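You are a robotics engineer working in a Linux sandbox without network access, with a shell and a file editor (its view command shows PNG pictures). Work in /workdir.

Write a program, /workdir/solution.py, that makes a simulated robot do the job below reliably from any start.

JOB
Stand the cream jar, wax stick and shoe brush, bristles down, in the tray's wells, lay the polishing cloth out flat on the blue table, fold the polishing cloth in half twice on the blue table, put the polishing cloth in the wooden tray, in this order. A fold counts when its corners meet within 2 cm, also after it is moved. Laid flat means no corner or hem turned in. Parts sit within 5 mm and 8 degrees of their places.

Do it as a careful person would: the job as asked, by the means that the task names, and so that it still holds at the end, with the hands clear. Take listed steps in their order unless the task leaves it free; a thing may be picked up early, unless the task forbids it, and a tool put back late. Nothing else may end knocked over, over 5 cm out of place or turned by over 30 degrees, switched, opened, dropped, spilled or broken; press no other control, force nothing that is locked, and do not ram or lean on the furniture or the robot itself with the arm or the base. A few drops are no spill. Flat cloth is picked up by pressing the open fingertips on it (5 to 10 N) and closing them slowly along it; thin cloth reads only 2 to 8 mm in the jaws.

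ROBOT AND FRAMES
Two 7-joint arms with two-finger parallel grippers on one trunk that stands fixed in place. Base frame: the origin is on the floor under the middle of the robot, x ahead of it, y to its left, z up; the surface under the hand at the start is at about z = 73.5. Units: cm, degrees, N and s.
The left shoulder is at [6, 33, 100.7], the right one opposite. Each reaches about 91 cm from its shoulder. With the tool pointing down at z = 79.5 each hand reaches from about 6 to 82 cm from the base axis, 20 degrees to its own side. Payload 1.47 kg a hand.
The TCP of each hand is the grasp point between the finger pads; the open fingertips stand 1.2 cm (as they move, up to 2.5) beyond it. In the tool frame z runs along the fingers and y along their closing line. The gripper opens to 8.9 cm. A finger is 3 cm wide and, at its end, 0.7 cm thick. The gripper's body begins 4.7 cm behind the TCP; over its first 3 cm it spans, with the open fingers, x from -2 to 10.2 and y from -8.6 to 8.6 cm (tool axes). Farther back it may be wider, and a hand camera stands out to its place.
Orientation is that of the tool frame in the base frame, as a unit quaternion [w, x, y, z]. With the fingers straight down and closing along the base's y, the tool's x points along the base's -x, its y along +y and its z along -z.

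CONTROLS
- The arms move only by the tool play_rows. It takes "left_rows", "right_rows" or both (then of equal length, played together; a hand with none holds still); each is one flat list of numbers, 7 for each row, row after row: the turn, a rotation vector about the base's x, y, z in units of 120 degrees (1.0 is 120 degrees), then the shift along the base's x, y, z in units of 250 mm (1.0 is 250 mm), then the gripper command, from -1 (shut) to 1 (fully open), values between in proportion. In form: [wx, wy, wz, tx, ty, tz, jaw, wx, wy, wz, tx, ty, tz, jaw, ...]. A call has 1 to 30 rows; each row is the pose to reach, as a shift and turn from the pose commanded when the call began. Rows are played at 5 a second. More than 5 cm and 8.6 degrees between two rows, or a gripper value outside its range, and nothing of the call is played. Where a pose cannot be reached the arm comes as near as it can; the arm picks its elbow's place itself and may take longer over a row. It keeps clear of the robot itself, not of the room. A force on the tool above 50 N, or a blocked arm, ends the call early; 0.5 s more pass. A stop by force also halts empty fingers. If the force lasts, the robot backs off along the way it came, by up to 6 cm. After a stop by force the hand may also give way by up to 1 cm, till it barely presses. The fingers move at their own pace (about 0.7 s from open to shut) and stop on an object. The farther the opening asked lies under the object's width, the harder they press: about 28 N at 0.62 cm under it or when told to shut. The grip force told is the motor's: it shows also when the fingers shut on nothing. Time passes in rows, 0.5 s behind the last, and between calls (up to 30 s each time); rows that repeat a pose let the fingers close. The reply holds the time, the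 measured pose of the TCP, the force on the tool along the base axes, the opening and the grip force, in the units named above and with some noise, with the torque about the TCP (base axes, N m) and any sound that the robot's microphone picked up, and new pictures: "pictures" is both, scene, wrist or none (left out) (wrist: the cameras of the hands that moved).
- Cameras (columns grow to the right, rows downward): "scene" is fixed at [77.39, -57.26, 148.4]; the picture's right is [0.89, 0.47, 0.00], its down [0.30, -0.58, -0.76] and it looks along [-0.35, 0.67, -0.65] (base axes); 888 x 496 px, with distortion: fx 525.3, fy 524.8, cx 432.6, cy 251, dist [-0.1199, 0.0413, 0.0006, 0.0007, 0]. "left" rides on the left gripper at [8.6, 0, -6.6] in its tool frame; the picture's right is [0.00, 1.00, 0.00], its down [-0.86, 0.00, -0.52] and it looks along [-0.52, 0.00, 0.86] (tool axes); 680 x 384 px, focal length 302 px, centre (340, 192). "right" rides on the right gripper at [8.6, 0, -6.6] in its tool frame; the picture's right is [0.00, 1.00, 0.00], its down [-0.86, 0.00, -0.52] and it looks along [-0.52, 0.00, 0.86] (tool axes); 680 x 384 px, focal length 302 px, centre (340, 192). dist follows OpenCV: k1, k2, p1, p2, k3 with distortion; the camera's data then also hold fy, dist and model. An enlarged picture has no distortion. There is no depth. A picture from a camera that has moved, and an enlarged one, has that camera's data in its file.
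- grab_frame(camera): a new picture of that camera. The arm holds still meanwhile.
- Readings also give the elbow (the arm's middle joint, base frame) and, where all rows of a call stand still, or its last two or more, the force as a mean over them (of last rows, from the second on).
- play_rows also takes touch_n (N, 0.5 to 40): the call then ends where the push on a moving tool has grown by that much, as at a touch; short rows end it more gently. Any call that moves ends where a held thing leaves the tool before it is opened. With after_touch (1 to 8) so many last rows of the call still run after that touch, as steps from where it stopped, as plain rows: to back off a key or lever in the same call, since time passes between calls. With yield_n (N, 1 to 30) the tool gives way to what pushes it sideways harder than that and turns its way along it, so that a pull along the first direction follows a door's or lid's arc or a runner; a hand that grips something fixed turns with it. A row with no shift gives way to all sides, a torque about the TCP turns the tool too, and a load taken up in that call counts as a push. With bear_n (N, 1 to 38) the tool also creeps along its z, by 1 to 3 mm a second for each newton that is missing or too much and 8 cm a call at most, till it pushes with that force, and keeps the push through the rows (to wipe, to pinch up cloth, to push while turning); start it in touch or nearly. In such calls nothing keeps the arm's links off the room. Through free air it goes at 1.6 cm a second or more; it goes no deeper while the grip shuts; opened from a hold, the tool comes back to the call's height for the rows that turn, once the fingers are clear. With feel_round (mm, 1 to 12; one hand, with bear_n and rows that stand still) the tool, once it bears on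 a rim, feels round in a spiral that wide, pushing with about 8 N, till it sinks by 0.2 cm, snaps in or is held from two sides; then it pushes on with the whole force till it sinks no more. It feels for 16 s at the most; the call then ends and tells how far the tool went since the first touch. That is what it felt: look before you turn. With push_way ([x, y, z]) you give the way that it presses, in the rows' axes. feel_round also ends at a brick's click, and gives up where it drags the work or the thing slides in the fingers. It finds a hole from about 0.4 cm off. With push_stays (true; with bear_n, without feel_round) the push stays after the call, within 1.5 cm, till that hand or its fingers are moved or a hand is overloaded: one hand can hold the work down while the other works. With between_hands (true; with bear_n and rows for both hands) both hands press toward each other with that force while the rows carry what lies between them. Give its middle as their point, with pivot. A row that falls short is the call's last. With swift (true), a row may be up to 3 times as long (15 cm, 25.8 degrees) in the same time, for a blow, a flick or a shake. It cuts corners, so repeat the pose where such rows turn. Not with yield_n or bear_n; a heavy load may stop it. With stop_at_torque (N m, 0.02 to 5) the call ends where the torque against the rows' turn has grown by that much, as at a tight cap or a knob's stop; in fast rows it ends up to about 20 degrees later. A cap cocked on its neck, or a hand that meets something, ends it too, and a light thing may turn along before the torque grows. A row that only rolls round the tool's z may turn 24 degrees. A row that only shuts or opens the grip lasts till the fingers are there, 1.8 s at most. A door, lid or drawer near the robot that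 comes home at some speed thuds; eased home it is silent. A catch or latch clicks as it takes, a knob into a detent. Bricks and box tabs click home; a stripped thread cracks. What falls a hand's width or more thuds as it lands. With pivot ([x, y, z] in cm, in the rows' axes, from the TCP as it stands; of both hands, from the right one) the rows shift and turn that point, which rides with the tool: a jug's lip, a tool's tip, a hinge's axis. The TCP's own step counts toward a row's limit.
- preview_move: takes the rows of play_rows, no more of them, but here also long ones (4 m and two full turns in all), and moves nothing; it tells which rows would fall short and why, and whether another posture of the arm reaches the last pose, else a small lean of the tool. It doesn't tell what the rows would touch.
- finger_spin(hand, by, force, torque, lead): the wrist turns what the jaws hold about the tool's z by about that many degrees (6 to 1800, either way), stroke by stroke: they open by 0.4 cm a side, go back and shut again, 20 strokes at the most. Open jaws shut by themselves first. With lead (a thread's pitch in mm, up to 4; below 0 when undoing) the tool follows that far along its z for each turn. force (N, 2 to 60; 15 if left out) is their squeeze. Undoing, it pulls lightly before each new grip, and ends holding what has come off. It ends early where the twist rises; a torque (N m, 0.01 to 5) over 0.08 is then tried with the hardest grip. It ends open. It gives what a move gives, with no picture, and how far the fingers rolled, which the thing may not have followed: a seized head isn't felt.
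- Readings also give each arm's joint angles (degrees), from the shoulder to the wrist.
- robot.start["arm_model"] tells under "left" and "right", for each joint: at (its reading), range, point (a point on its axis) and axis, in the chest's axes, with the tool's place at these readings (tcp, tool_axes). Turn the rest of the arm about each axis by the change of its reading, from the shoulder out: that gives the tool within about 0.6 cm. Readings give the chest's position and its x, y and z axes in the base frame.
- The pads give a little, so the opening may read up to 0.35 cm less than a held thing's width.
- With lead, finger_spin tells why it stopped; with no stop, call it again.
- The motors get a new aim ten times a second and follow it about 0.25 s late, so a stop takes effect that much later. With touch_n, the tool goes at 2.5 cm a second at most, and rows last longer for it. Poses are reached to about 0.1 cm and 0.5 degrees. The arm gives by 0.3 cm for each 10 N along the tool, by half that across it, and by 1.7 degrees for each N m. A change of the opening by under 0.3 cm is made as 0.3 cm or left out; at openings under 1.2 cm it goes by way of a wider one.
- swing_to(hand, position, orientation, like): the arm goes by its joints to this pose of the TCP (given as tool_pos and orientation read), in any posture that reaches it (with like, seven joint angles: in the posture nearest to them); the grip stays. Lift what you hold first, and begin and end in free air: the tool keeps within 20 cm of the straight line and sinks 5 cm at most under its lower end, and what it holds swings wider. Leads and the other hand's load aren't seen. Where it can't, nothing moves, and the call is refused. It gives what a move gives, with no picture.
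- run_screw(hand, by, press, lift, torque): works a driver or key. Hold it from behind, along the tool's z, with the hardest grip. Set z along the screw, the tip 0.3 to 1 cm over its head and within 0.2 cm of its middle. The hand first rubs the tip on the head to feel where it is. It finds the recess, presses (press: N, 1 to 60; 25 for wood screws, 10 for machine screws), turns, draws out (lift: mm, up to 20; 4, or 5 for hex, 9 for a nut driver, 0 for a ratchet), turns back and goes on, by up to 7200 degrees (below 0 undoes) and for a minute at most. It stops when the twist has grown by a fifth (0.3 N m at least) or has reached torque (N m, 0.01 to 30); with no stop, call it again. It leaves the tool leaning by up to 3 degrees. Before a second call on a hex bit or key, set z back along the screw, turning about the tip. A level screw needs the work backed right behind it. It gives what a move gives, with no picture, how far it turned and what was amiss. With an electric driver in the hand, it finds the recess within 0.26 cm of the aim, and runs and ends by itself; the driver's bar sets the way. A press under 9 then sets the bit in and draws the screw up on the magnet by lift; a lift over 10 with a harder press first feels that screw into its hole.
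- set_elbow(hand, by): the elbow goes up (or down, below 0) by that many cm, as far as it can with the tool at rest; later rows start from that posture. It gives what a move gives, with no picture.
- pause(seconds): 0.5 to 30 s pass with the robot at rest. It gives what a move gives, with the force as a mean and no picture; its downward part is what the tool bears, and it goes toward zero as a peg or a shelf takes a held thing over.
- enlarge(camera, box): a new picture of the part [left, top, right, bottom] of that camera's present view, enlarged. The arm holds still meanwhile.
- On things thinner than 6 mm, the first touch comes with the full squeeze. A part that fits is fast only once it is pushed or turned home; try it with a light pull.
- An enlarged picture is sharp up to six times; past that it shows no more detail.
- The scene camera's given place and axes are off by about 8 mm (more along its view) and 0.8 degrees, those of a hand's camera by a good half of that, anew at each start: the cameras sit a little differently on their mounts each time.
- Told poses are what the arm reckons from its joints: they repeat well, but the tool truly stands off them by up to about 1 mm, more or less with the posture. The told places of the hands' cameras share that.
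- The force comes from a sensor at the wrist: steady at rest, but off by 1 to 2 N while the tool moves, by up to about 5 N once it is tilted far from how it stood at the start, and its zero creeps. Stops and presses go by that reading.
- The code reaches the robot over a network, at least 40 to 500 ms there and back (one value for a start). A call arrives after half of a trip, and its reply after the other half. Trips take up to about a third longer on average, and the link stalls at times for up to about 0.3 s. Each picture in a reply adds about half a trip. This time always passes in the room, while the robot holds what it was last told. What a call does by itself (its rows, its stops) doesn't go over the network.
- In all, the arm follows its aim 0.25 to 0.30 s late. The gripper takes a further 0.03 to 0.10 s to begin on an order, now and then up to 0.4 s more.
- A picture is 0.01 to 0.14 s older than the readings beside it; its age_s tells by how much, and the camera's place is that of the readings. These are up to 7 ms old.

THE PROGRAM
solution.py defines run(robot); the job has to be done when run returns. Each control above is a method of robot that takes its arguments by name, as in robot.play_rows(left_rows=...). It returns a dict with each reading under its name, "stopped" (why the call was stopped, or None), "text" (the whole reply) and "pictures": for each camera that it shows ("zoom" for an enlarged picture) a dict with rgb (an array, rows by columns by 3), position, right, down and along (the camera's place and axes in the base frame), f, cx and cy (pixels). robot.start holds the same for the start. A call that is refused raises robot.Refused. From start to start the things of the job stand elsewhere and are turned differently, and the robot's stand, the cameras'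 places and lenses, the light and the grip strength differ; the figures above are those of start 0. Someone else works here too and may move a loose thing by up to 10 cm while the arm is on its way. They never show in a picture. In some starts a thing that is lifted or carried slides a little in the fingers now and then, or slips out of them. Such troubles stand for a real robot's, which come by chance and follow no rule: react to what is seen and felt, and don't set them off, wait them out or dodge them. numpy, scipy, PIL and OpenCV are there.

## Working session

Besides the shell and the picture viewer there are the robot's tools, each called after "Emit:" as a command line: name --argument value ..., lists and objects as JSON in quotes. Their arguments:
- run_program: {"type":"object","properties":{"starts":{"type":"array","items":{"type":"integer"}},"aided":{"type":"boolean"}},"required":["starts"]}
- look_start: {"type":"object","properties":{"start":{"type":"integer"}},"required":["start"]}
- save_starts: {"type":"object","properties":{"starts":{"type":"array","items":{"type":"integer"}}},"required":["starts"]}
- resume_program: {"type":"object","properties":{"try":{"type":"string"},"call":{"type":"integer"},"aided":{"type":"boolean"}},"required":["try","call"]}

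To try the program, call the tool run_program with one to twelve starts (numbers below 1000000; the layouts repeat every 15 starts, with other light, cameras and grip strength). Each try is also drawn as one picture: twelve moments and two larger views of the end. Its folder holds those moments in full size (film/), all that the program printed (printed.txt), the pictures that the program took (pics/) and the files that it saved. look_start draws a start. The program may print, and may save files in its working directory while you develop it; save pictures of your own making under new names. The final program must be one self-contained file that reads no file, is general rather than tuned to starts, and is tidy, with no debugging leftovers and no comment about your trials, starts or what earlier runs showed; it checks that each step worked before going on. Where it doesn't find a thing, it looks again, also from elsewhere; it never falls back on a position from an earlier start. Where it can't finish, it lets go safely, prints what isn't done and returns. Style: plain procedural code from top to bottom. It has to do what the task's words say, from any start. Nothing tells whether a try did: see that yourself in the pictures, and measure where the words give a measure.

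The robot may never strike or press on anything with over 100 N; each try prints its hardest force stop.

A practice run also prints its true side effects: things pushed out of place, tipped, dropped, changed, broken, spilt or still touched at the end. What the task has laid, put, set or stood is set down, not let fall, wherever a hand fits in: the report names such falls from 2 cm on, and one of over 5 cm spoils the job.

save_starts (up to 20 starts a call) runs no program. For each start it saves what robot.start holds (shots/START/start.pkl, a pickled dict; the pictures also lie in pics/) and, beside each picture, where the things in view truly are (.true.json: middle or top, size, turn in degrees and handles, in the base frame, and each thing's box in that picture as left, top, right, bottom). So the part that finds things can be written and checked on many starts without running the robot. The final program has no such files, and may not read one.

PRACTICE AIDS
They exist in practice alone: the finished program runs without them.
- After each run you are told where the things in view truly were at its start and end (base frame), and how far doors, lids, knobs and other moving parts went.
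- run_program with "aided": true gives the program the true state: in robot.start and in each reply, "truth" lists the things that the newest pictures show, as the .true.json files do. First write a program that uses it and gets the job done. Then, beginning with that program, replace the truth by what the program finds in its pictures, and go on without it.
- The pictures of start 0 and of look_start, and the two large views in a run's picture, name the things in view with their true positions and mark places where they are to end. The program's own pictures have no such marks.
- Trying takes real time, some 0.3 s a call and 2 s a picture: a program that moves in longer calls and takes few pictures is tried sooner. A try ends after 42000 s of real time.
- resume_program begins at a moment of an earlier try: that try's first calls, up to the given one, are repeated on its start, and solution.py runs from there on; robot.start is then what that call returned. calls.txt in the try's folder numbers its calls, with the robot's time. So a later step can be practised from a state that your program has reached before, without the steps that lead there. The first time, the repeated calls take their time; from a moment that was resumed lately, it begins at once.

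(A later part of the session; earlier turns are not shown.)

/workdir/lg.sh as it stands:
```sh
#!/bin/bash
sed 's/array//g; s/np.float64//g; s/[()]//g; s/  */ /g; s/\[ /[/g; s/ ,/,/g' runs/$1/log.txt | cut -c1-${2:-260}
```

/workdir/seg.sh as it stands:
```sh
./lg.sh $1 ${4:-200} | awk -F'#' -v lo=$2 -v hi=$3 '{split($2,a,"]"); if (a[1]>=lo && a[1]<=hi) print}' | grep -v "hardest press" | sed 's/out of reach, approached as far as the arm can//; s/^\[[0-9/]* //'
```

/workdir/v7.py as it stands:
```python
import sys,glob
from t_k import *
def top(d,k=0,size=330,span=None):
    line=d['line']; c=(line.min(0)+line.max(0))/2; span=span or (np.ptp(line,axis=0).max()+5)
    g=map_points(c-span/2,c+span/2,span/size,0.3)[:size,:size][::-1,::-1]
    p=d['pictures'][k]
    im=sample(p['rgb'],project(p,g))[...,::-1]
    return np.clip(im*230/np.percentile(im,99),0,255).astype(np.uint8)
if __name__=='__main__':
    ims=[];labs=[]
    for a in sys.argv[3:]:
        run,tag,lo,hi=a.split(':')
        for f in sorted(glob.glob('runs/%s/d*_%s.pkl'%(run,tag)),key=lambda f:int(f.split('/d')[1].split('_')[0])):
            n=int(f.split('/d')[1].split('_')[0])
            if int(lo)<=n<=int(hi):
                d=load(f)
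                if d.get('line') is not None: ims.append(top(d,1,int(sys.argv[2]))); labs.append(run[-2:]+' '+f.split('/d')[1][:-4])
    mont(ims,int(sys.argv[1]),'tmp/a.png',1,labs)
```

```bash
cd /workdir && cat v11.py; python3 v11.py 9 215 082_start45:0:999
```

```text
import sys,glob
from v7 import *
ims=[];labs=[]
size=int(sys.argv[2])
for a in sys.argv[3:]:
    run,lo,hi=a.split(':')
    for f in sorted(glob.glob('runs/%s/d*.pkl'%(run)),key=lambda f:int(f.split('/d')[1].split('_')[0])):
        n=int(f.split('/d')[1].split('_')[0]); tag=f.split('_')[-1][:-4]
        if int(lo)<=n<=int(hi) and tag in('spread','wipe','flat'):
            d=load(f); im=top(d,1,size,40).copy(); line=d['line']; c=(line.min(0)+line.max(0))/2
            for h,g in d.get('grasps',{}).items():
                q=lambda p:tuple(int(v) for v in (size/2-(p[1]-c[1])*size/40,size/2-(p[0]-c[0])*size/40))
                p=in_base(np.array([0,0,2.4]),g)[:2]; w=2*way(g[1]+90)
                cv2.line(im,q(p-w),q(p+w),(0,0,255) if h=='left' else (255,0,0),2)
            ims.append(im); labs.append('%s %d %s %.2f'%(run[-2:],n,tag[:4],d['truth'][1] if d['truth'] else 0))
mont(ims,int(sys.argv[1]),'tmp/a.png',1,labs)
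```

View /workdir/tmp/a.png

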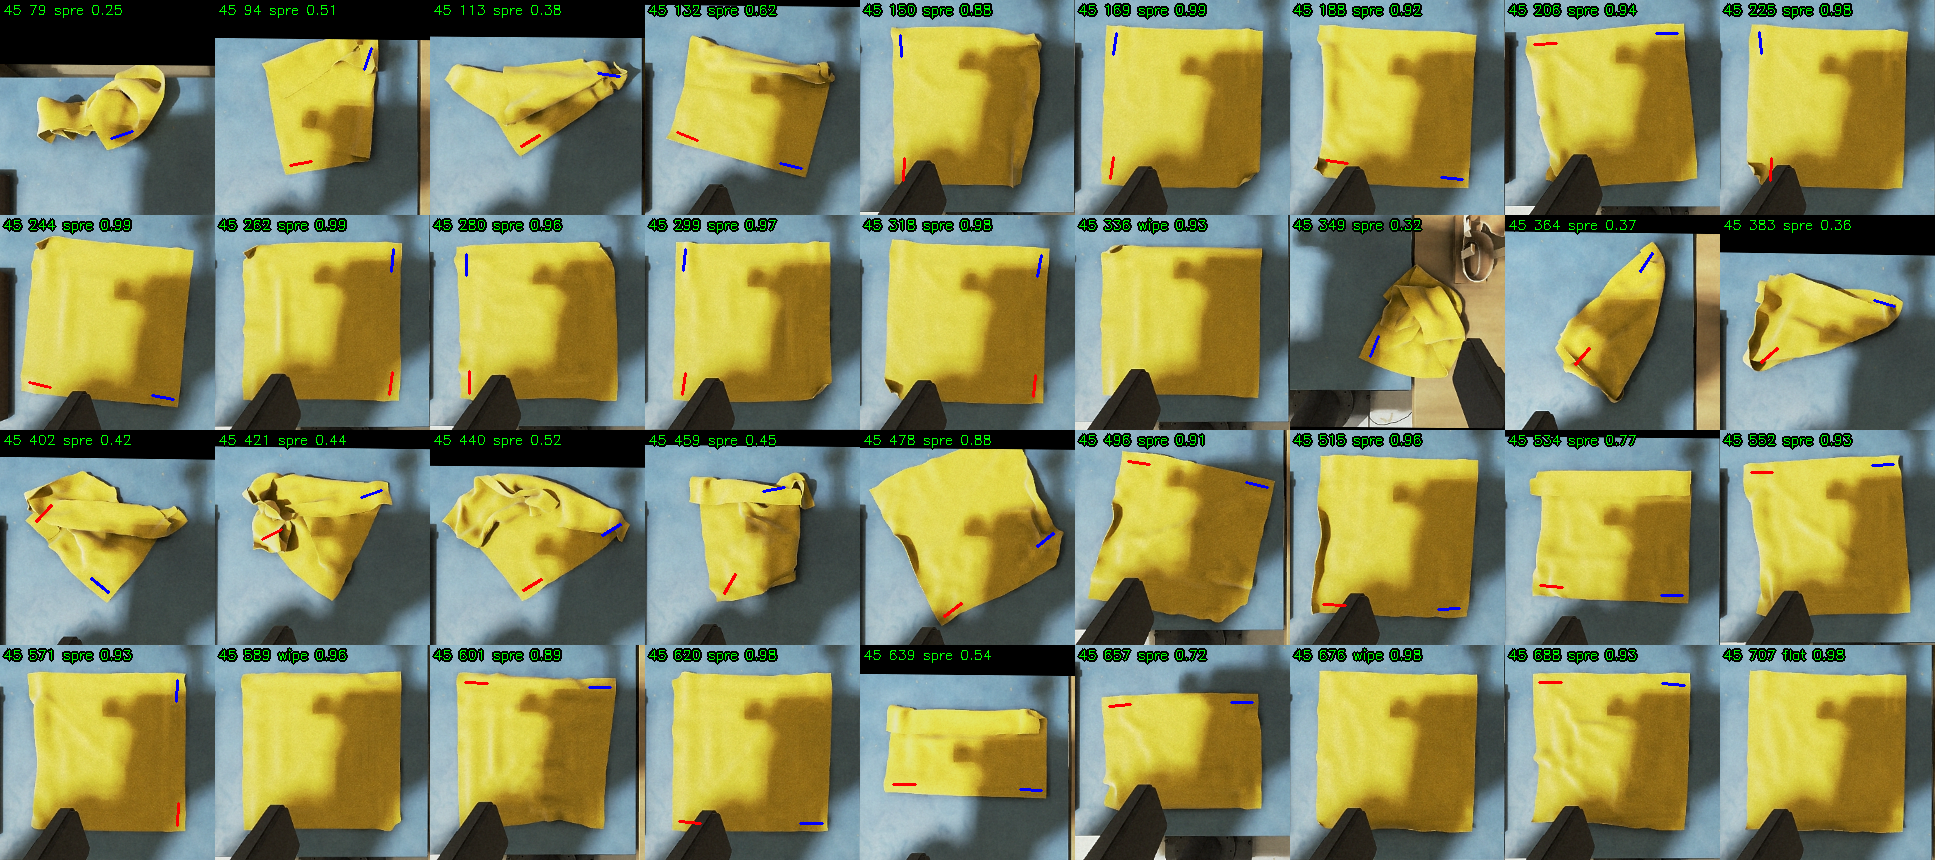

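```bash
cd /workdir && ./seg.sh 082_start45 336 349 210; ./seg.sh 082_start45 524 534 170;  ./seg.sh 082_start45 629 639 170; ./seg.sh 082_start45 160 320 170 | grep "flat? 1.0" | uniq; python3 v11.py 9 215 082_start51:0:570 082_start55:237:999
```

```text
#336] LOOK [[39.1, 3.3, 73.6], [38.6, -25.7, 73.7], [64.9, -26.5, 73.6], [65.1, 0.5, 76.0]], 0.93, 76.0
#336] flat? 1.0 812.88 [29.04 27.88 29.55 28.35] 1.21 1.57 [0.32 0.11 1.62 0.43]
#336] preview left hand would fall short: row 4, 5 row 4: joint 1 at its end 1 is at the shoulder; short by 3.9 cm and 40.0 degrees; another posture of the arm r
#338] bare 0.0
#341] touched [0.05, -0.01, 0.22], 0.8 [-0.02, -0.02, 0.23], 1.1
#344] wiped [-9.9 -10.5 10.8] [4.6 6.9 24.4]
#344] snap w [[45.3, 6.4, 73.6], [41.0, -22.4, 73.7], [65.1, -21.3, 73.6], [72.2, 6.2, 74.5]], 0.81, 75.3 [69.22, 5.93, 76.12], 2.16 [53.82, -10.62, 76.05], 2.21
#348] LOOK [[40.2, -21.6, 73.6], [51.7, -26.1, 73.6], [46.8, -25.4, 76.6], [47.6, -33.5, 75.4]], 0.32, 77.0
#348] choices -2.7, [[42., -24.], 66], 12.0
#525] taut 17.67 0.24 0.24
#534] LOOK [[46.2, -25.5, 73.6], [66.2, -25.9, 74.2], [66.3, 3.2, 74.7], [47.6, 2.9, 74.3]], 0.77, 75.2
#534] choices 22.4, [[49., -0.], -4, [48., -22.], -2], 38.0
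#630] taut 20.65 0.24 0.24
#639] LOOK [[66.7, 2.6, 73.6], [66.1, -25.9, 73.8], [55.5, -27.3, 73.7], [57.8, 1.1, 73.9]], 0.54, 75.4
#639] choices 24.4, [[57., -1.], 0, [56., -24.], -2], 38.0
#169] flat? 1.0 863.64 [28.9 29.65 29.32 29.87] 1.39 1.95 [2.02 0.56 0.33 0.35]
#206] flat? 1.0 825.24 [29.23 26.74 29.43 29.7 ] 1.03 0.88 [0.8 0.68 0.23 0.59]
#225] flat? 1.0 859.8 [28.6 29.91 29.56 30.19] 1.64 2.16 [0.6 0.53 0.56 2.19]
#244] flat? 1.0 863.51 [29.85 29.61 29.56 29.51] 1.62 2.22 [0.42 0.34 2.29 0.42]
#262] flat? 1.0 851.4 [29.04 29.33 29.82 29.51] 1.49 1.95 [0.56 0.51 0.29 2.01]
#280] flat? 1.0 845.32 [29.22 29.01 30.01 29.42] 1.61 2.26 [0.87 0.52 2.33 0.38]
#299] flat? 1.0 848.16 [29.64 29.71 29.24 28.8 ] 1.58 2.25 [0.47 2.32 0.49 0.14]
#318] flat? 1.0 861.49 [29.69 29.24 29.81 29.81] 1.71 2.42 [0.32 0.48 0.25 2.49]
```

View /workdir/tmp/a.png

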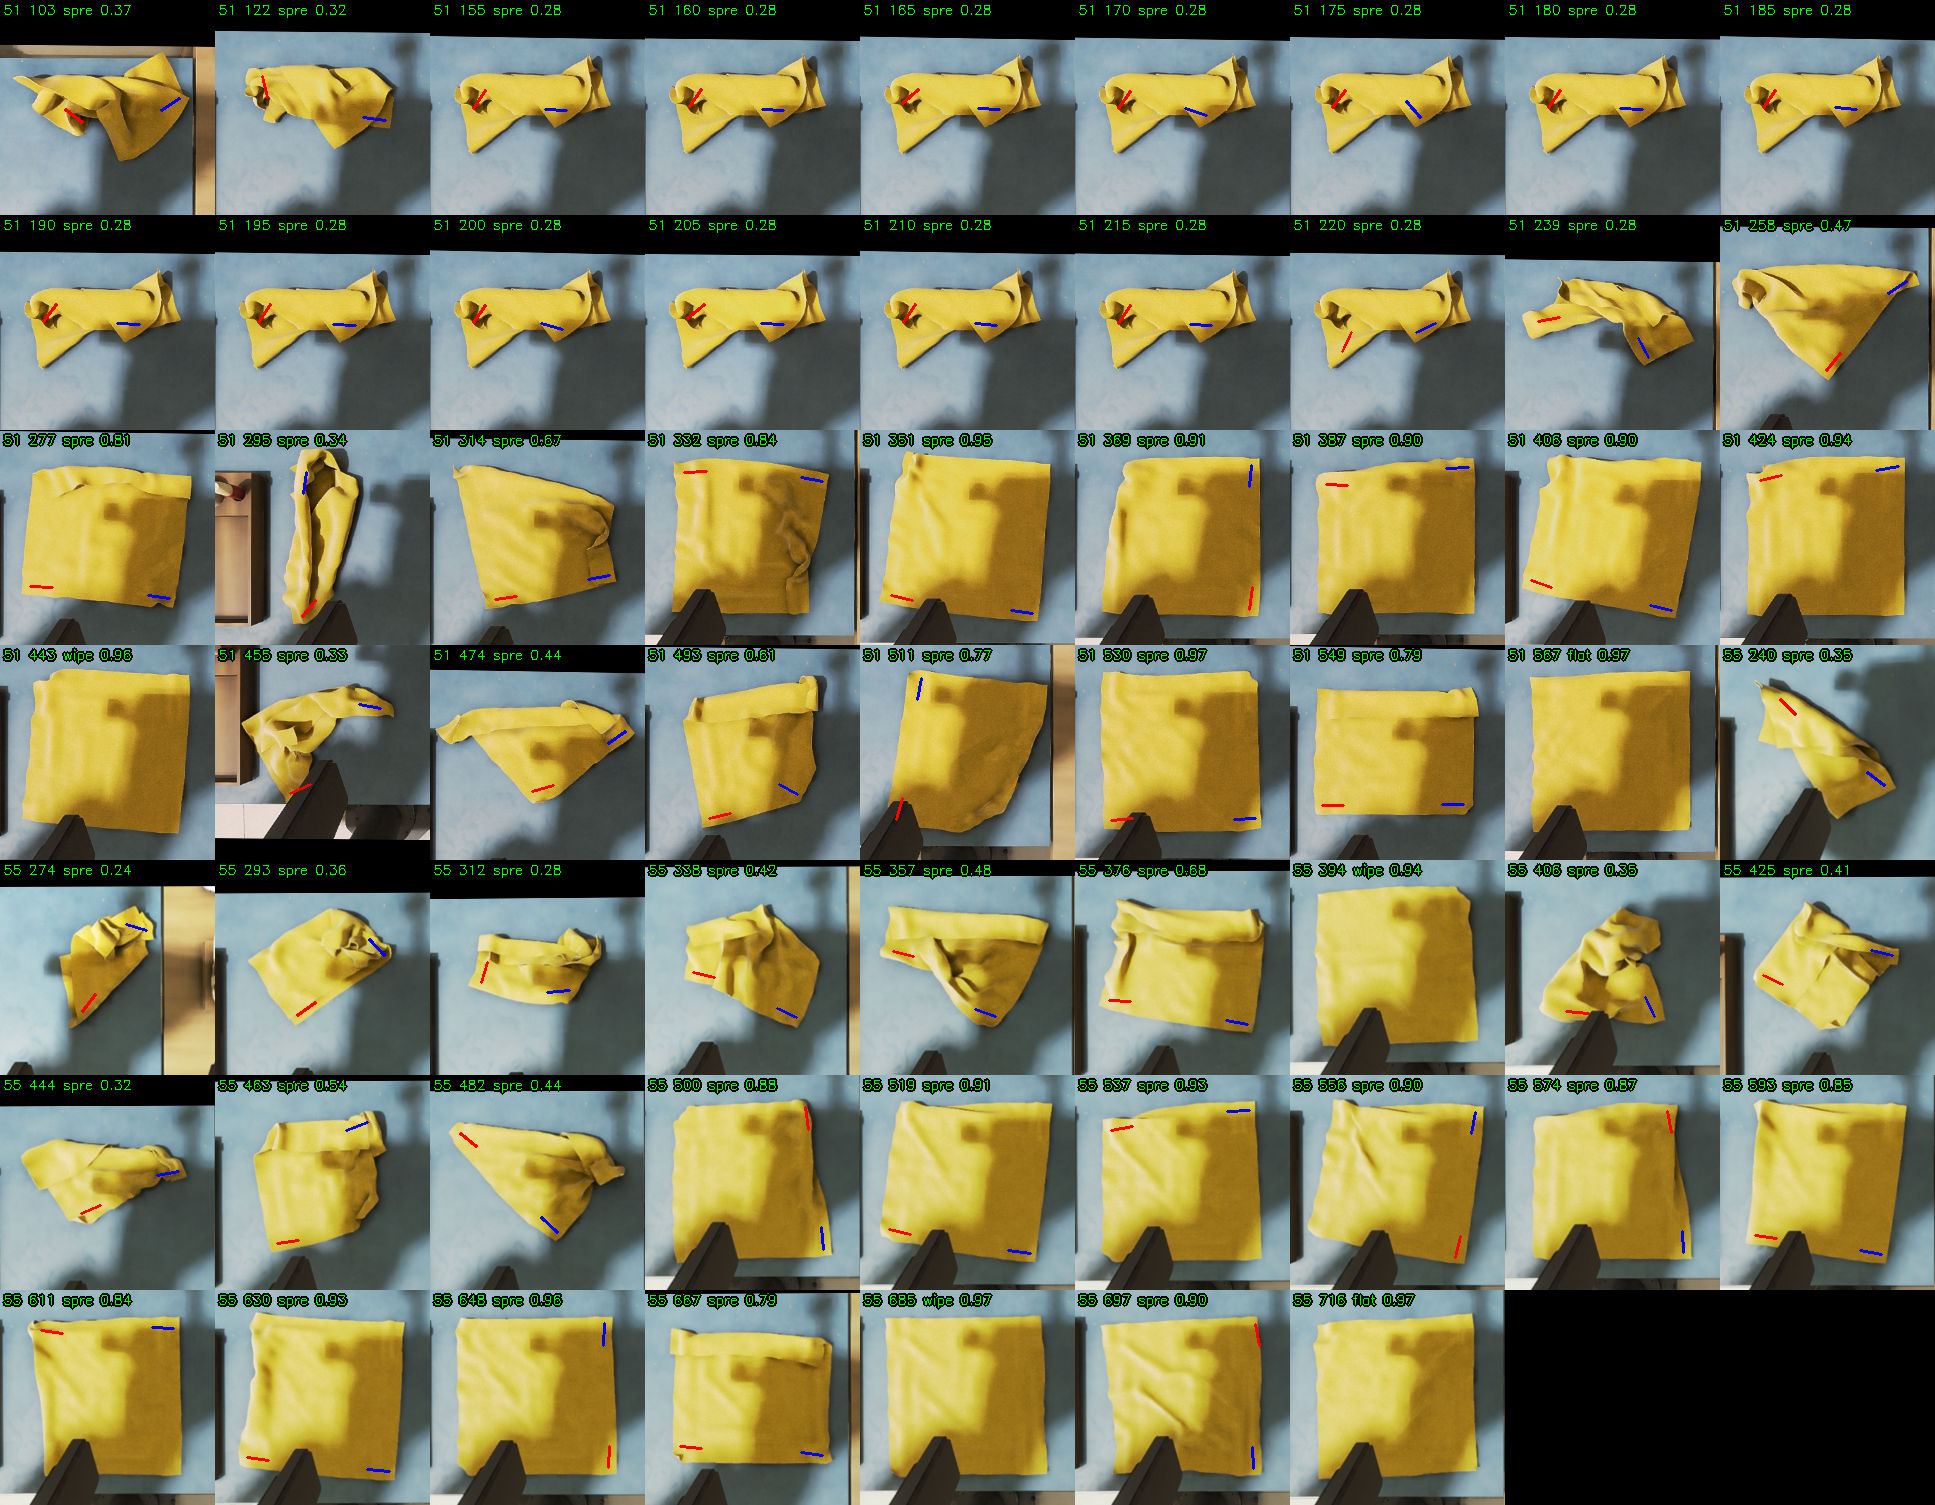

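```bash
cd /workdir && ./seg.sh 082_start45 515 525 200;  ./seg.sh 082_start51 155 166 150 | grep -E "bare|choices"; grep -h taut runs/082_start45/log.txt | awk '{printf "%s %s; ", $2,$4}'; echo; ./lg.sh 082_start45 | grep -E "#(515|523|525|534)\]" | cut -c1-22 | uniq;  awk '$2>1150 && $2<1215' runs/082_start45/calls.txt | tr '\n' ';'; python3 v11.py 9 215 082_start46:0:999 082_start47:0:999 082_start49:0:999 082_start53:0:999 082_start55:0:236
```

```text
#515] LOOK [[68.7, -25.9, 73.6], [39.6, -23.7, 73.7], [40.4, 4.1, 75.0], [69.4, 3.3, 74.0]], 0.96, 75.1
#515] flat? 1.0 841.86 [28.78 29.81 29.46 29.43] 1.32 1.32 [0.75 0.39 0.4 0.55]
#515] choices 14.8, [[42., 1.], -3, [41., -20.], 2], 10.0
#517] bare 0.0
#520] touched [0.04, -0.02, 0.25], 1.0 [0.01, 0.05, 0.26], 1.2
#521] closed 0.24, 27.7, 6.9 0.24, 28.3, 8.7
#522] lifted 'left', 0.24, 27.6 'right', 0.24, 27.5
#522] LAY 10.0, 0.0, 33.0 ['left', 'right']
#525] taut 17.67 0.24 0.24
#155] choices -1.5, [[66., -0.], 55, [64., -15.], -3], 10.0
#157] bare 0.29
#160] choices -1.6, [[66., -1.], 55, [64., -15.], -3], 10.0
#162] bare 0.28
#165] choices -1.7, [[67., -1.], 40, [64., -15.], -3], 10.0
#104] 27.21; #123] 21.55; #142] 18.3; #160] 20.69; #179] 20.67; #198] 19.83; #216] 20.73; #235] 20.79; #254] 21.3; #272] 21.17; #290] 20.7; #309] 20.68; #328] 21.19; #374] 18.75; #393] 22.22; #412] 19.48; #431] 26.75; #450] 16.22; #469] 24.89; #488] 19.29; #506] 20.71; #525] 17.67; #544] 20.06; #562] 20.75; #581] 21.14; #611] 20.67; #630] 20.65; #649] 21.79; #667] 20.78; #698] 20.65; 
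[1177/4085 #515] LOOK 
[1177/4085 #515] flat?
[1177/4086 #515] choic
[1198/4183 #525] taut 
[1218/4307 #534] LOOK 
[1218/4307 #534] choic
534 1151.7 s play_rows;535 1154.6 s play_rows;536 1157.0 s play_rows;537 1163.7 s play_rows;538 1165.4 s play_rows;539 1167.4 s play_rows;540 1169.3 s play_rows;541 1172.4 s play_rows;542 1173.9 s play_rows;543 1177.2 s play_rows;544 1177.3 s grab_frame;545 1177.6 s grab_frame;546 1178.1 s preview_move;547 1180.8 s play_rows;548 1181.0 s grab_frame;549 1184.2 s play_rows;550 1186.3 s play_rows;551 1188.3 s play_rows;552 1191.2 s play_rows;553 1192.7 s play_rows;554 1194.4 s play_rows;555 1196.9 s play_rows;556 1198.3 s play_rows;557 1205.1 s play_rows;558 1206.6 s play_rows;559 1208.5 s play_rows;560 1210.4 s play_rows;561 1213.5 s play_rows;562 1214.9 s play_rows;
```

View /workdir/tmp/a.png

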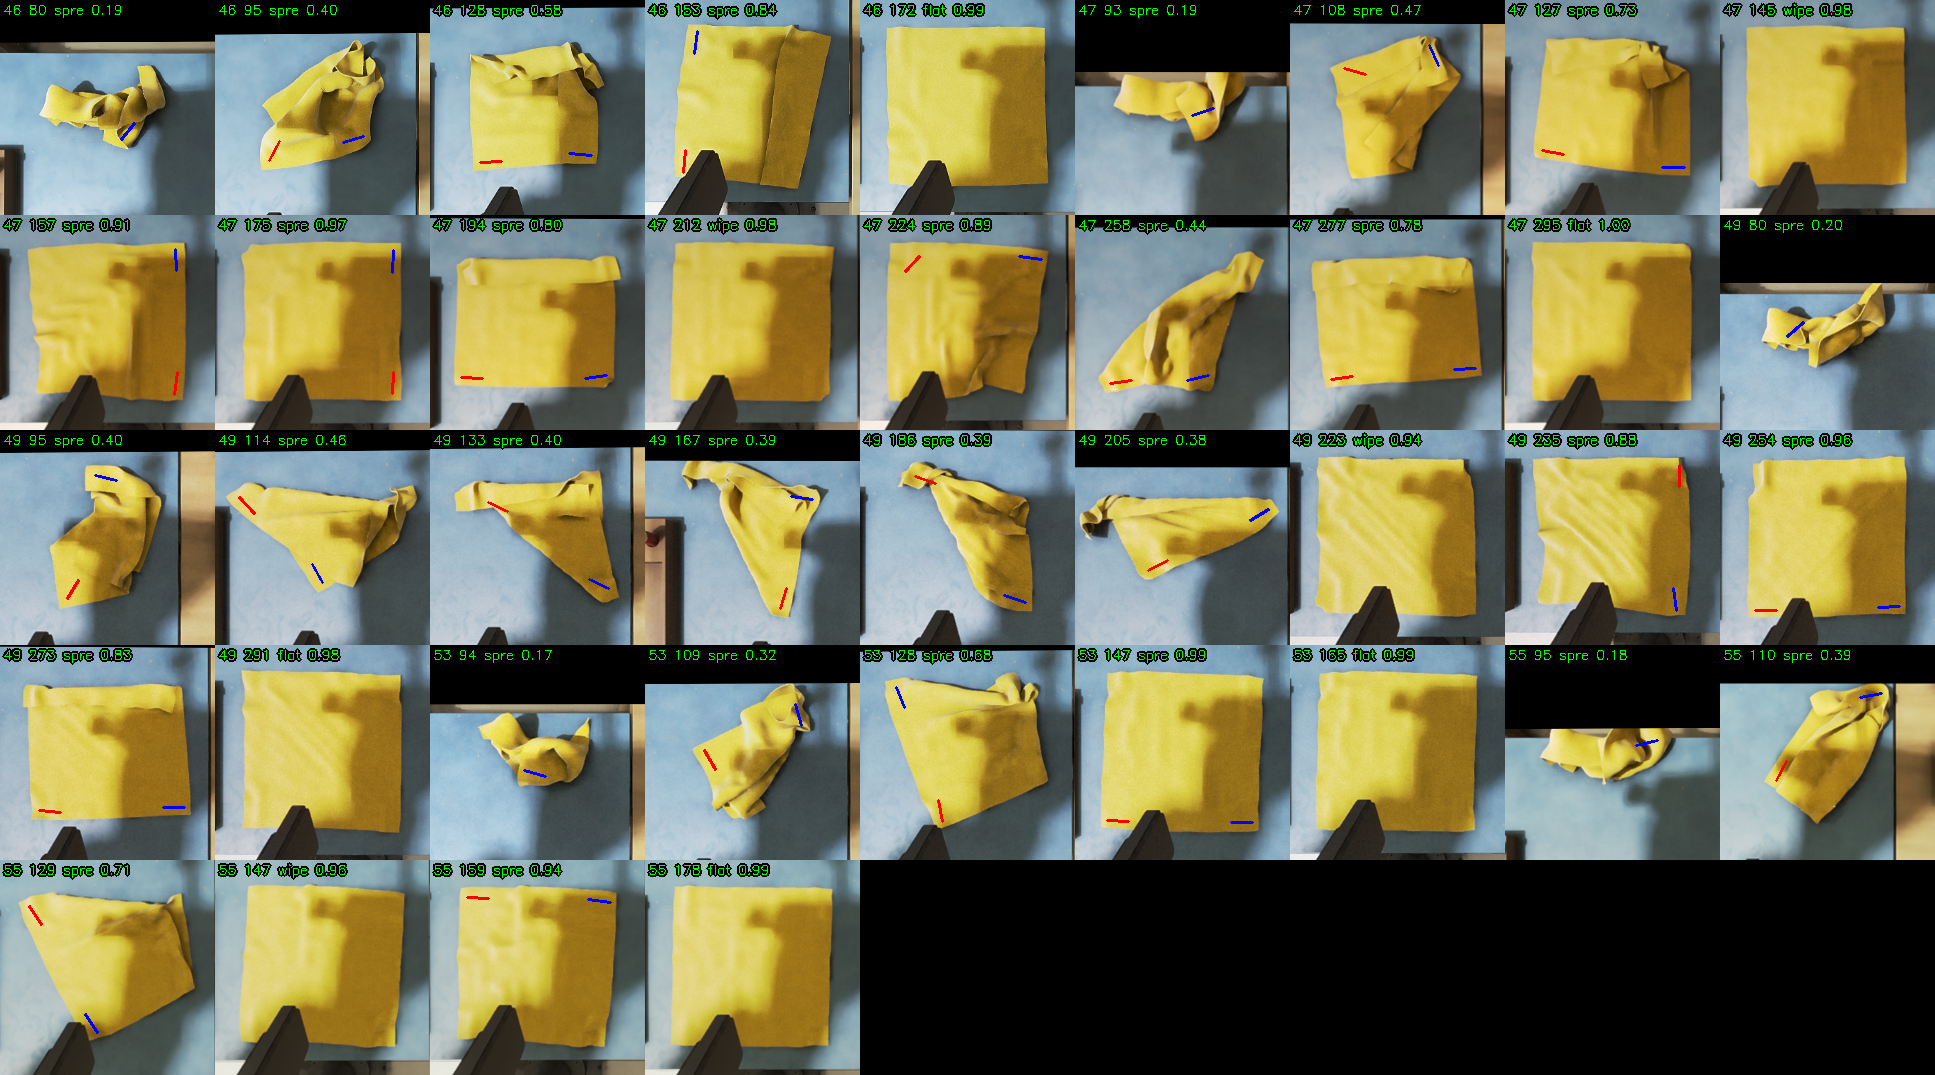

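```bash
cd /workdir && ls; wc -l src/*.py; cat build.py; cat src/a_core.py
```

```text
bite.py
build.py
cu.py
dev.py
ed.py
exp.py
f1.py
f2.py
gap.py
ih.sh
jut.py
land.py
lg.sh
mont.py
old
pics
ply.py
ply2.py
pm.py
runs
seg.sh
shots
sol_lib.py
solution.py
src
st.py
start0
t_arm.py
t_b8.py
t_br.py
t_cal.py
t_cal2.py
t_cal3.py
t_cal4.py
t_ch.py
t_cl.py
t_col.py
t_d.py
t_dw.py
t_e.py
t_edge.py
t_f.py
t_g.py
t_h.py
t_i.py
t_it.py
t_it2.py
t_j.py
t_jar.py
t_k.py
t_l.py
t_lb.py
t_lb2.py
t_lb3.py
t_m.py
t_ov.py
t_p.py
t_plan.py
t_r.py
t_s.py
t_x.py
tmp
v.py
v10.py
v11.py
v12.py
v2.py
v3.py
v4.py
v5.py
v6.py
v7.py
v8.py
v9.py
vf.py
x1.py
x_fold1.py
x_head.py
xl3.py
xl4.py
xl5.py
xl6.py
xl7.py
xlib.py
xlib2.py
   323 src/a_core.py
   471 src/b_vision.py
   379 src/c_items.py
   102 src/d_cloth.py
   368 src/e_spread.py
   285 src/f_fold.py
    87 src/y_main.py
  2015 total
import sys,glob,re
parts=sorted(glob.glob('src/[a-y]_*.py'))
mode=sys.argv[1] if len(sys.argv)>1 else 'dbg'
txt=''.join(open(p).read() for p in parts)
open('sol_lib.py','w').write(txt)
if mode=='final':
    txt=''.join(l for l in txt.splitlines(True) if not l.rstrip().endswith('#DBG'))
    txt=re.sub(r'\n{4,}','\n\n\n',txt)
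elif mode!='dbg': txt+='\n\n'+open(mode).read()
open('solution.py','w').write(txt)
compile(txt,'solution.py','exec')
"""Stand the jar, wax stick and brush in the tray; spread, fold and stow the cloth.

Lengths are in cm and angles in degrees, in the robot's base frame.  A hand pose is
(position, heading of the tool's x axis, lean), where the lean is a horizontal vector
that tells which way and by how many degrees the fingers point off the vertical.
"""
import re
from itertools import islice, product

import cv2
import numpy as np
from scipy import ndimage
from scipy.optimize import least_squares
from scipy.spatial.distance import cdist
from scipy.spatial.transform import Rotation
import time, pickle  #DBG
np.set_printoptions(precision=2, suppress=True, linewidth=200)  #DBG

HANDS = ("left", "right")
OTHER = {"left": "right", "right": "left"}
SIDE = {"left": 1.0, "right": -1.0}
SHOULDER = {"left": np.array([6.0, 33.0, 100.7]), "right": np.array([6.0, -33.0, 100.7])}
ARM_LENGTH, WRIST_BACK, WRIST_ASIDE = 64.9, 24.7, 7.6
FULL_OPEN, PINCH_WIDTH = 8.89, 4.0
CAMERA_IN_TOOL = np.array([8.6, 0.0, -6.6])
CAMERA_PITCH = 31.0
UP = np.array([0.0, 0.0, 1.0])

TRAY_SIZE, TRAY_HEIGHT, TRAY_FLOOR = (27.0, 20.0), 2.6, 0.6
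BAY_MIDDLE, BAY_SIZE = np.array([-3.5, 0.0]), 18.8
WELLS = {"cream jar": np.array([9.75, -3.05]), "wax stick": np.array([9.75, -7.8]),
         "shoe brush": np.array([9.75, 4.75])}
CLOTH_SIZE = 30.0

S = {}
LOG = [None]  #DBG
def note(*a):  #DBG
    if LOG[0] is None: LOG[0] = open('log.txt', 'w'); LOG.append(time.time())  #DBG
    print('[%.0f/%.0f #%d]' % (S.get('now', {}).get('t', 0), time.time() - LOG[1], S.get('calls', 0)), *[round(float(x), 2) if isinstance(x, (float, np.floating)) else x for x in a], file=LOG[0], flush=True)  #DBG
def tr(name, key=None):  #DBG
    for t in S.get('truth', []):  #DBG
        if t['name'] == name and (key is None or key in t): return t if key is None else t[key]  #DBG


# ---------------------------------------------------------------- geometry

def unit(v):
    v = np.asarray(v, float)
    return v / np.maximum(np.linalg.norm(v, axis=-1, keepdims=True), 1e-9)


def length(v):
    return np.linalg.norm(v, axis=-1)


def way(angle):
    return np.array([np.cos(np.radians(angle)), np.sin(np.radians(angle))])


def angle_of(v):
    return float(np.degrees(np.arctan2(v[1], v[0])))


def nearest_turn(angle, to, period=360.0):
    return angle + period * round((to - angle) / period)


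def at_height(xy, height):
    """The point at this height over the table."""
    return np.array([xy[0], xy[1], S["z"] + height])


def about(axis, angle):
    return Rotation.from_rotvec(np.radians(angle) * np.asarray(axis, float)).as_matrix()


def rectangle(middle, size):
    return np.asarray(middle) + np.array([[-1, -1], [1, -1], [1, 1], [-1, 1]]) * np.asarray(size) / 2


def circle(middle, radius, count=24):
    return np.asarray(middle) + radius * way(np.arange(count) * 360 / count).T


def lathe(*rings):
    return np.vstack([np.c_[circle((0, 0), radius, 20), np.full(20, z)] for radius, z in rings])


def tool_axes(heading, lean):
    leaning = Rotation.from_rotvec(np.radians([lean[1], -lean[0], 0.0])).as_matrix()
    return leaning @ about(UP, heading) @ np.diag([1.0, -1.0, -1.0])


def heading_and_lean(axes, near):
    z = axes[:, 2]
    lean = unit(z[:2]) * np.degrees(np.arctan2(length(z[:2]), -z[2]))
    x = Rotation.from_rotvec(np.radians([-lean[1], lean[0], 0.0])).apply(axes[:, 0])
    return nearest_turn(angle_of(x), near), lean


def pose(position, heading, lean=(0.0, 0.0)):
    return np.array(position, float), float(heading), np.array(lean, float)


def shifted(hand_pose, by):
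    return pose(hand_pose[0] + by, hand_pose[1], hand_pose[2])


def tip_length(opening):
    """How far the fingertips stand beyond the TCP."""
    return float(np.interp(opening, [0, 1.5, 3, 5, 7, 8.9], [2.45, 2.5, 2.47, 2.3, 1.87, 1.25]))


def outward(hand, point):
    return angle_of(np.asarray(point)[:2] - SHOULDER[hand][:2])


def spare_reach(hand, hand_pose):
    """How much arm length is left at this pose; below zero it is out of reach."""
    position, heading, lean = hand_pose
    if abs(heading - outward(hand, position)) > 158:
        return -99.0
    z = tool_axes(heading, lean)[:, 2]
    arm = position - WRIST_BACK * z - SHOULDER[hand]
    along = arm @ z
    return ARM_LENGTH - np.hypot(along, length(arm - along * z) - WRIST_ASIDE)


def reaching(hand, position, heading, lean=(0.0, 0.0), spare=1.0):
    """This pose, with the fingers leaning outward as far as is needed to reach it."""
    for extra in range(0, 60, 2):
        candidate = pose(position, heading, np.array(lean) + extra * way(outward(hand, position)))
        if spare_reach(hand, candidate) >= spare:
            break
    return candidate


# ---------------------------------------------------------------- room for the hand

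def finger_points(width):
    tip = tip_length(width)
    return np.array([[x, side * (width / 2 + y), tip - back] for side in (-1, 1) for x in (-1.5, 0, 1.5)
                     for back, thick in ((0, 0.7), (1.5, 1.1), (3, 1.5), (5, 2.2)) for y in (0, thick)])


def body_points(width):
    knuckles = [[x, y * (width / 2 + 4.2), -4.7] for x in (-2, 2) for y in (-1, -0.6, 0, 0.6, 1)]
    camera = [[x, y, z] for x in (6, 8, 10.2) for y in (-4.7, -2.3, 0, 2.3, 4.7) for z in (-4.7, -8)]
    return np.vstack([knuckles, camera, lathe((5.6, -8.0), (5.6, -15.0), (5.6, -25.0))[::2]])


def in_base(points, hand_pose):
    return hand_pose[0] + points @ tool_axes(*hand_pose[1:]).T


def hand_points(hand_pose, width=PINCH_WIDTH):
    return in_base(np.vstack([finger_points(width), body_points(width)]), hand_pose)


def intrusions(points):
    """How deep each point is in the space kept for things behind, left of and right of the table."""
    x, y, height = points[:, 0], points[:, 1], points[:, 2] - S["z"]
    (_, right), (far, left) = S["table"]
    return np.array([np.minimum(x - far, 2.0 * (height - 18.5)),
                     np.minimum(y - left - 5.5, 8.0 + 1.5 * np.maximum(x - far + 26.0, 0.0) - height),
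                     np.minimum(right - 4.0 - y, 14.0 - height)])


def kept_clear(hand_pose, width):
    """This pose, pushed back toward the table as far as the hand intrudes on the surroundings."""
    if S["table"] is None:
        return hand_pose
    behind, left, right = np.maximum(intrusions(in_base(body_points(width), hand_pose)).max(1), 0.0)
    return shifted(hand_pose, [-behind, right - left, 0.0])


# ---------------------------------------------------------------- motion

def tcp(hand):
    return np.array(S["now"][hand + "_tool_pos"], float)


def axes_now(hand):
    w, x, y, z = S["now"][hand + "_orientation"]
    return Rotation.from_quat([x, y, z, w]).as_matrix()


def pose_now(hand):
    roll = SIDE[hand] * S["now"][hand + "_joint angles"][6]
    return pose(tcp(hand), *heading_and_lean(axes_now(hand), outward(hand, tcp(hand)) + roll))


def opening(hand):
    return float(S["now"][hand + "_grip_width"])


def force(hand):
    return np.array(S["now"][hand + "_ft_force"], float)


def jaw_command(width):
    return float(np.clip(2 * width / FULL_OPEN - 1, -1, 1))


def play(rows, **options):
    """Play rows for one or both hands; tells whether the call was stopped early."""
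    flat = {hand + "_rows": [float(v) for row in own for v in row] for hand, own in rows.items()}
    S["now"] = S["robot"].play_rows(pictures="none", **flat, **options)
    S['calls'] = S.get('calls', 0) + 1; S['truth'] = S['now'].get('truth', [])  #DBG
    for l in S['now']['text'].split('\n'):  #DBG
        if not l.startswith(('t:', 'left_', 'right_', 'chest')) and 'joints allow' not in l and 'as much as was asked' not in l and 'stops so far' not in l: note('   !!', l[:230])  #DBG
    return bool(S["now"]["stopped"])


def spaced(paths, step):
    """The hands' paths with poses put in between, in step with each other and near enough to be rows."""
    track = {hand: [pose_now(hand)] for hand in paths}
    for leg in zip(*paths.values()):
        starts = [own[-1] for own in track.values()]
        count = max(max(length(b[0] - a[0]) / step, np.hypot(b[1] - a[1], length(b[2] - a[2])) / 7.8)
                    for a, b in zip(starts, leg))
        count = max(1, int(np.ceil(count - 1e-6)))
        for own, a, b in zip(track.values(), starts, leg):
            own += [tuple(u + (v - u) * (i + 1) / count for u, v in zip(a, b)) for i in range(count)]
    return track


def rows_to(hand, poses, widths=None):
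    """The rows that take this hand from where it is through these poses and openings."""
    origin, back = tcp(hand), axes_now(hand).T
    widths = [S["width"][hand]] * len(poses) if widths is None else widths
    return [[*Rotation.from_matrix(tool_axes(heading, lean) @ back).as_rotvec(degrees=True) / 120,
             *(position - origin) / 25, jaw_command(width)] for (position, heading, lean), width in zip(poses, widths)]


def reachable(paths):
    """Whether the arms can follow these paths together."""
    rows = {hand + "_rows": np.ravel(rows_to(hand, poses)).tolist() for hand, poses in paths.items()}
    try:
        text = S["robot"].preview_move(**rows)["text"]
    except S["robot"].Refused:
        note('preview refused')  #DBG
        return False
    if "fall short" in text: note('preview', text[:150].replace('\n', ' '))  #DBG
    return "fall short" not in text


def move(paths, step=4.0, widths=None, settle=1, **options):
    """Take each hand through its list of poses, in step; tells whether it was stopped."""
    S["width"].update(widths or {})
    ahead = {hand: [kept_clear(own, S["width"][hand]) for own in poses[1:] + poses[-1:] * settle]
             for hand, poses in spaced(paths, step).items()}
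    shortfalls = 0
    while all(ahead.values()):
        track = spaced(ahead, min(step + 0.5, 4.9))
        if play({hand: rows_to(hand, poses[1:31]) for hand, poses in track.items()}, **options):
            return True
        short = re.search(r"out of reach.*?row (\d+)", S["now"]["text"])
        shortfalls += short is not None
        if shortfalls > 3 or "the other arm" in S["now"]["text"]:
            return True
        ahead = {hand: poses[31 if short is None else int(short[1]) + 1:] for hand, poses in track.items()}
    return False


def unwind(hand):
    """Bring the elbow back over the line from shoulder to wrist if the arm has wound up; the tool stays."""
    like = [-SIDE[hand] * outward(hand, tcp(hand)), -10.0, 0.0, 124.0, 0.0, 35.0, 25.0]
    for _ in range(2):
        if -45 < S["now"][hand + "_joint angles"][2] < {"left": 40, "right": 12}[hand]:
            return
        note('unwind', hand, S["now"][hand + "_joint angles"])  #DBG
        try:
            S["now"] = S["robot"].swing_to(hand=hand, position=tcp(hand).tolist(), like=like,
                                           orientation=S["now"][hand + "_orientation"])
            return
        except S["robot"].Refused:
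            note('unwind refused')  #DBG
            S["now"] = S["robot"].set_elbow(hand=hand, by=20.0)


def go(hand, *poses, width=None, **options):
    return move({hand: list(poses)}, widths=None if width is None else {hand: width}, **options)


def set_jaws(widths, rows=1, wait=2, **options):
    """Open or shut the fingers over so many rows, with the hands at rest."""
    ramp = {hand: np.linspace(opening(hand), width, rows + 1)[1:] for hand, width in widths.items()}
    S["width"].update(widths)
    return play({hand: [[0] * 6 + [jaw_command(w)] for w in [*own, *[own[-1]] * wait]]
                 for hand, own in ramp.items()}, **options)


def touch_down(hand, depth, push=3.0, step=0.3):
    """Lower the hand by at most this depth; tells whether it met something."""
    return go(hand, shifted(pose_now(hand), -depth * UP), step=step, settle=0, touch_n=push)


def parked(hand):
    return pose([36.0, SIDE[hand] * 47.0 - 5.0, S["z"] + 32.0], SIDE[hand] * 10.0)


def raised(hand, height):
    """The present pose, lifted to at least this height over the table."""
    position, heading, lean = pose_now(hand)
    return reaching(hand, at_height(position, max(height, position[2] - S["z"])), heading, lean, spare=0.3)


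def park(*hands):
    hands = [hand for hand in hands if length(tcp(hand) - parked(hand)[0]) > 2]
    if hands:
        move({hand: [raised(hand, 18.0), parked(hand)] for hand in hands}, step=4.8, settle=0)


def approach(hand, target, height):
    """A path to this pose that keeps at this height over the table on its way."""
    over = reaching(hand, at_height(target[0], max(height, target[0][2] - S["z"])), *target[1:], spare=0.3)
    return [raised(hand, height), over, target]


def travel(targets, widths=None, height=14.0):
    """Bring empty hands to these poses, keeping above the things on the table."""
    return move({hand: approach(hand, target, height) for hand, target in targets.items()}, step=4.8, widths=widths)
```

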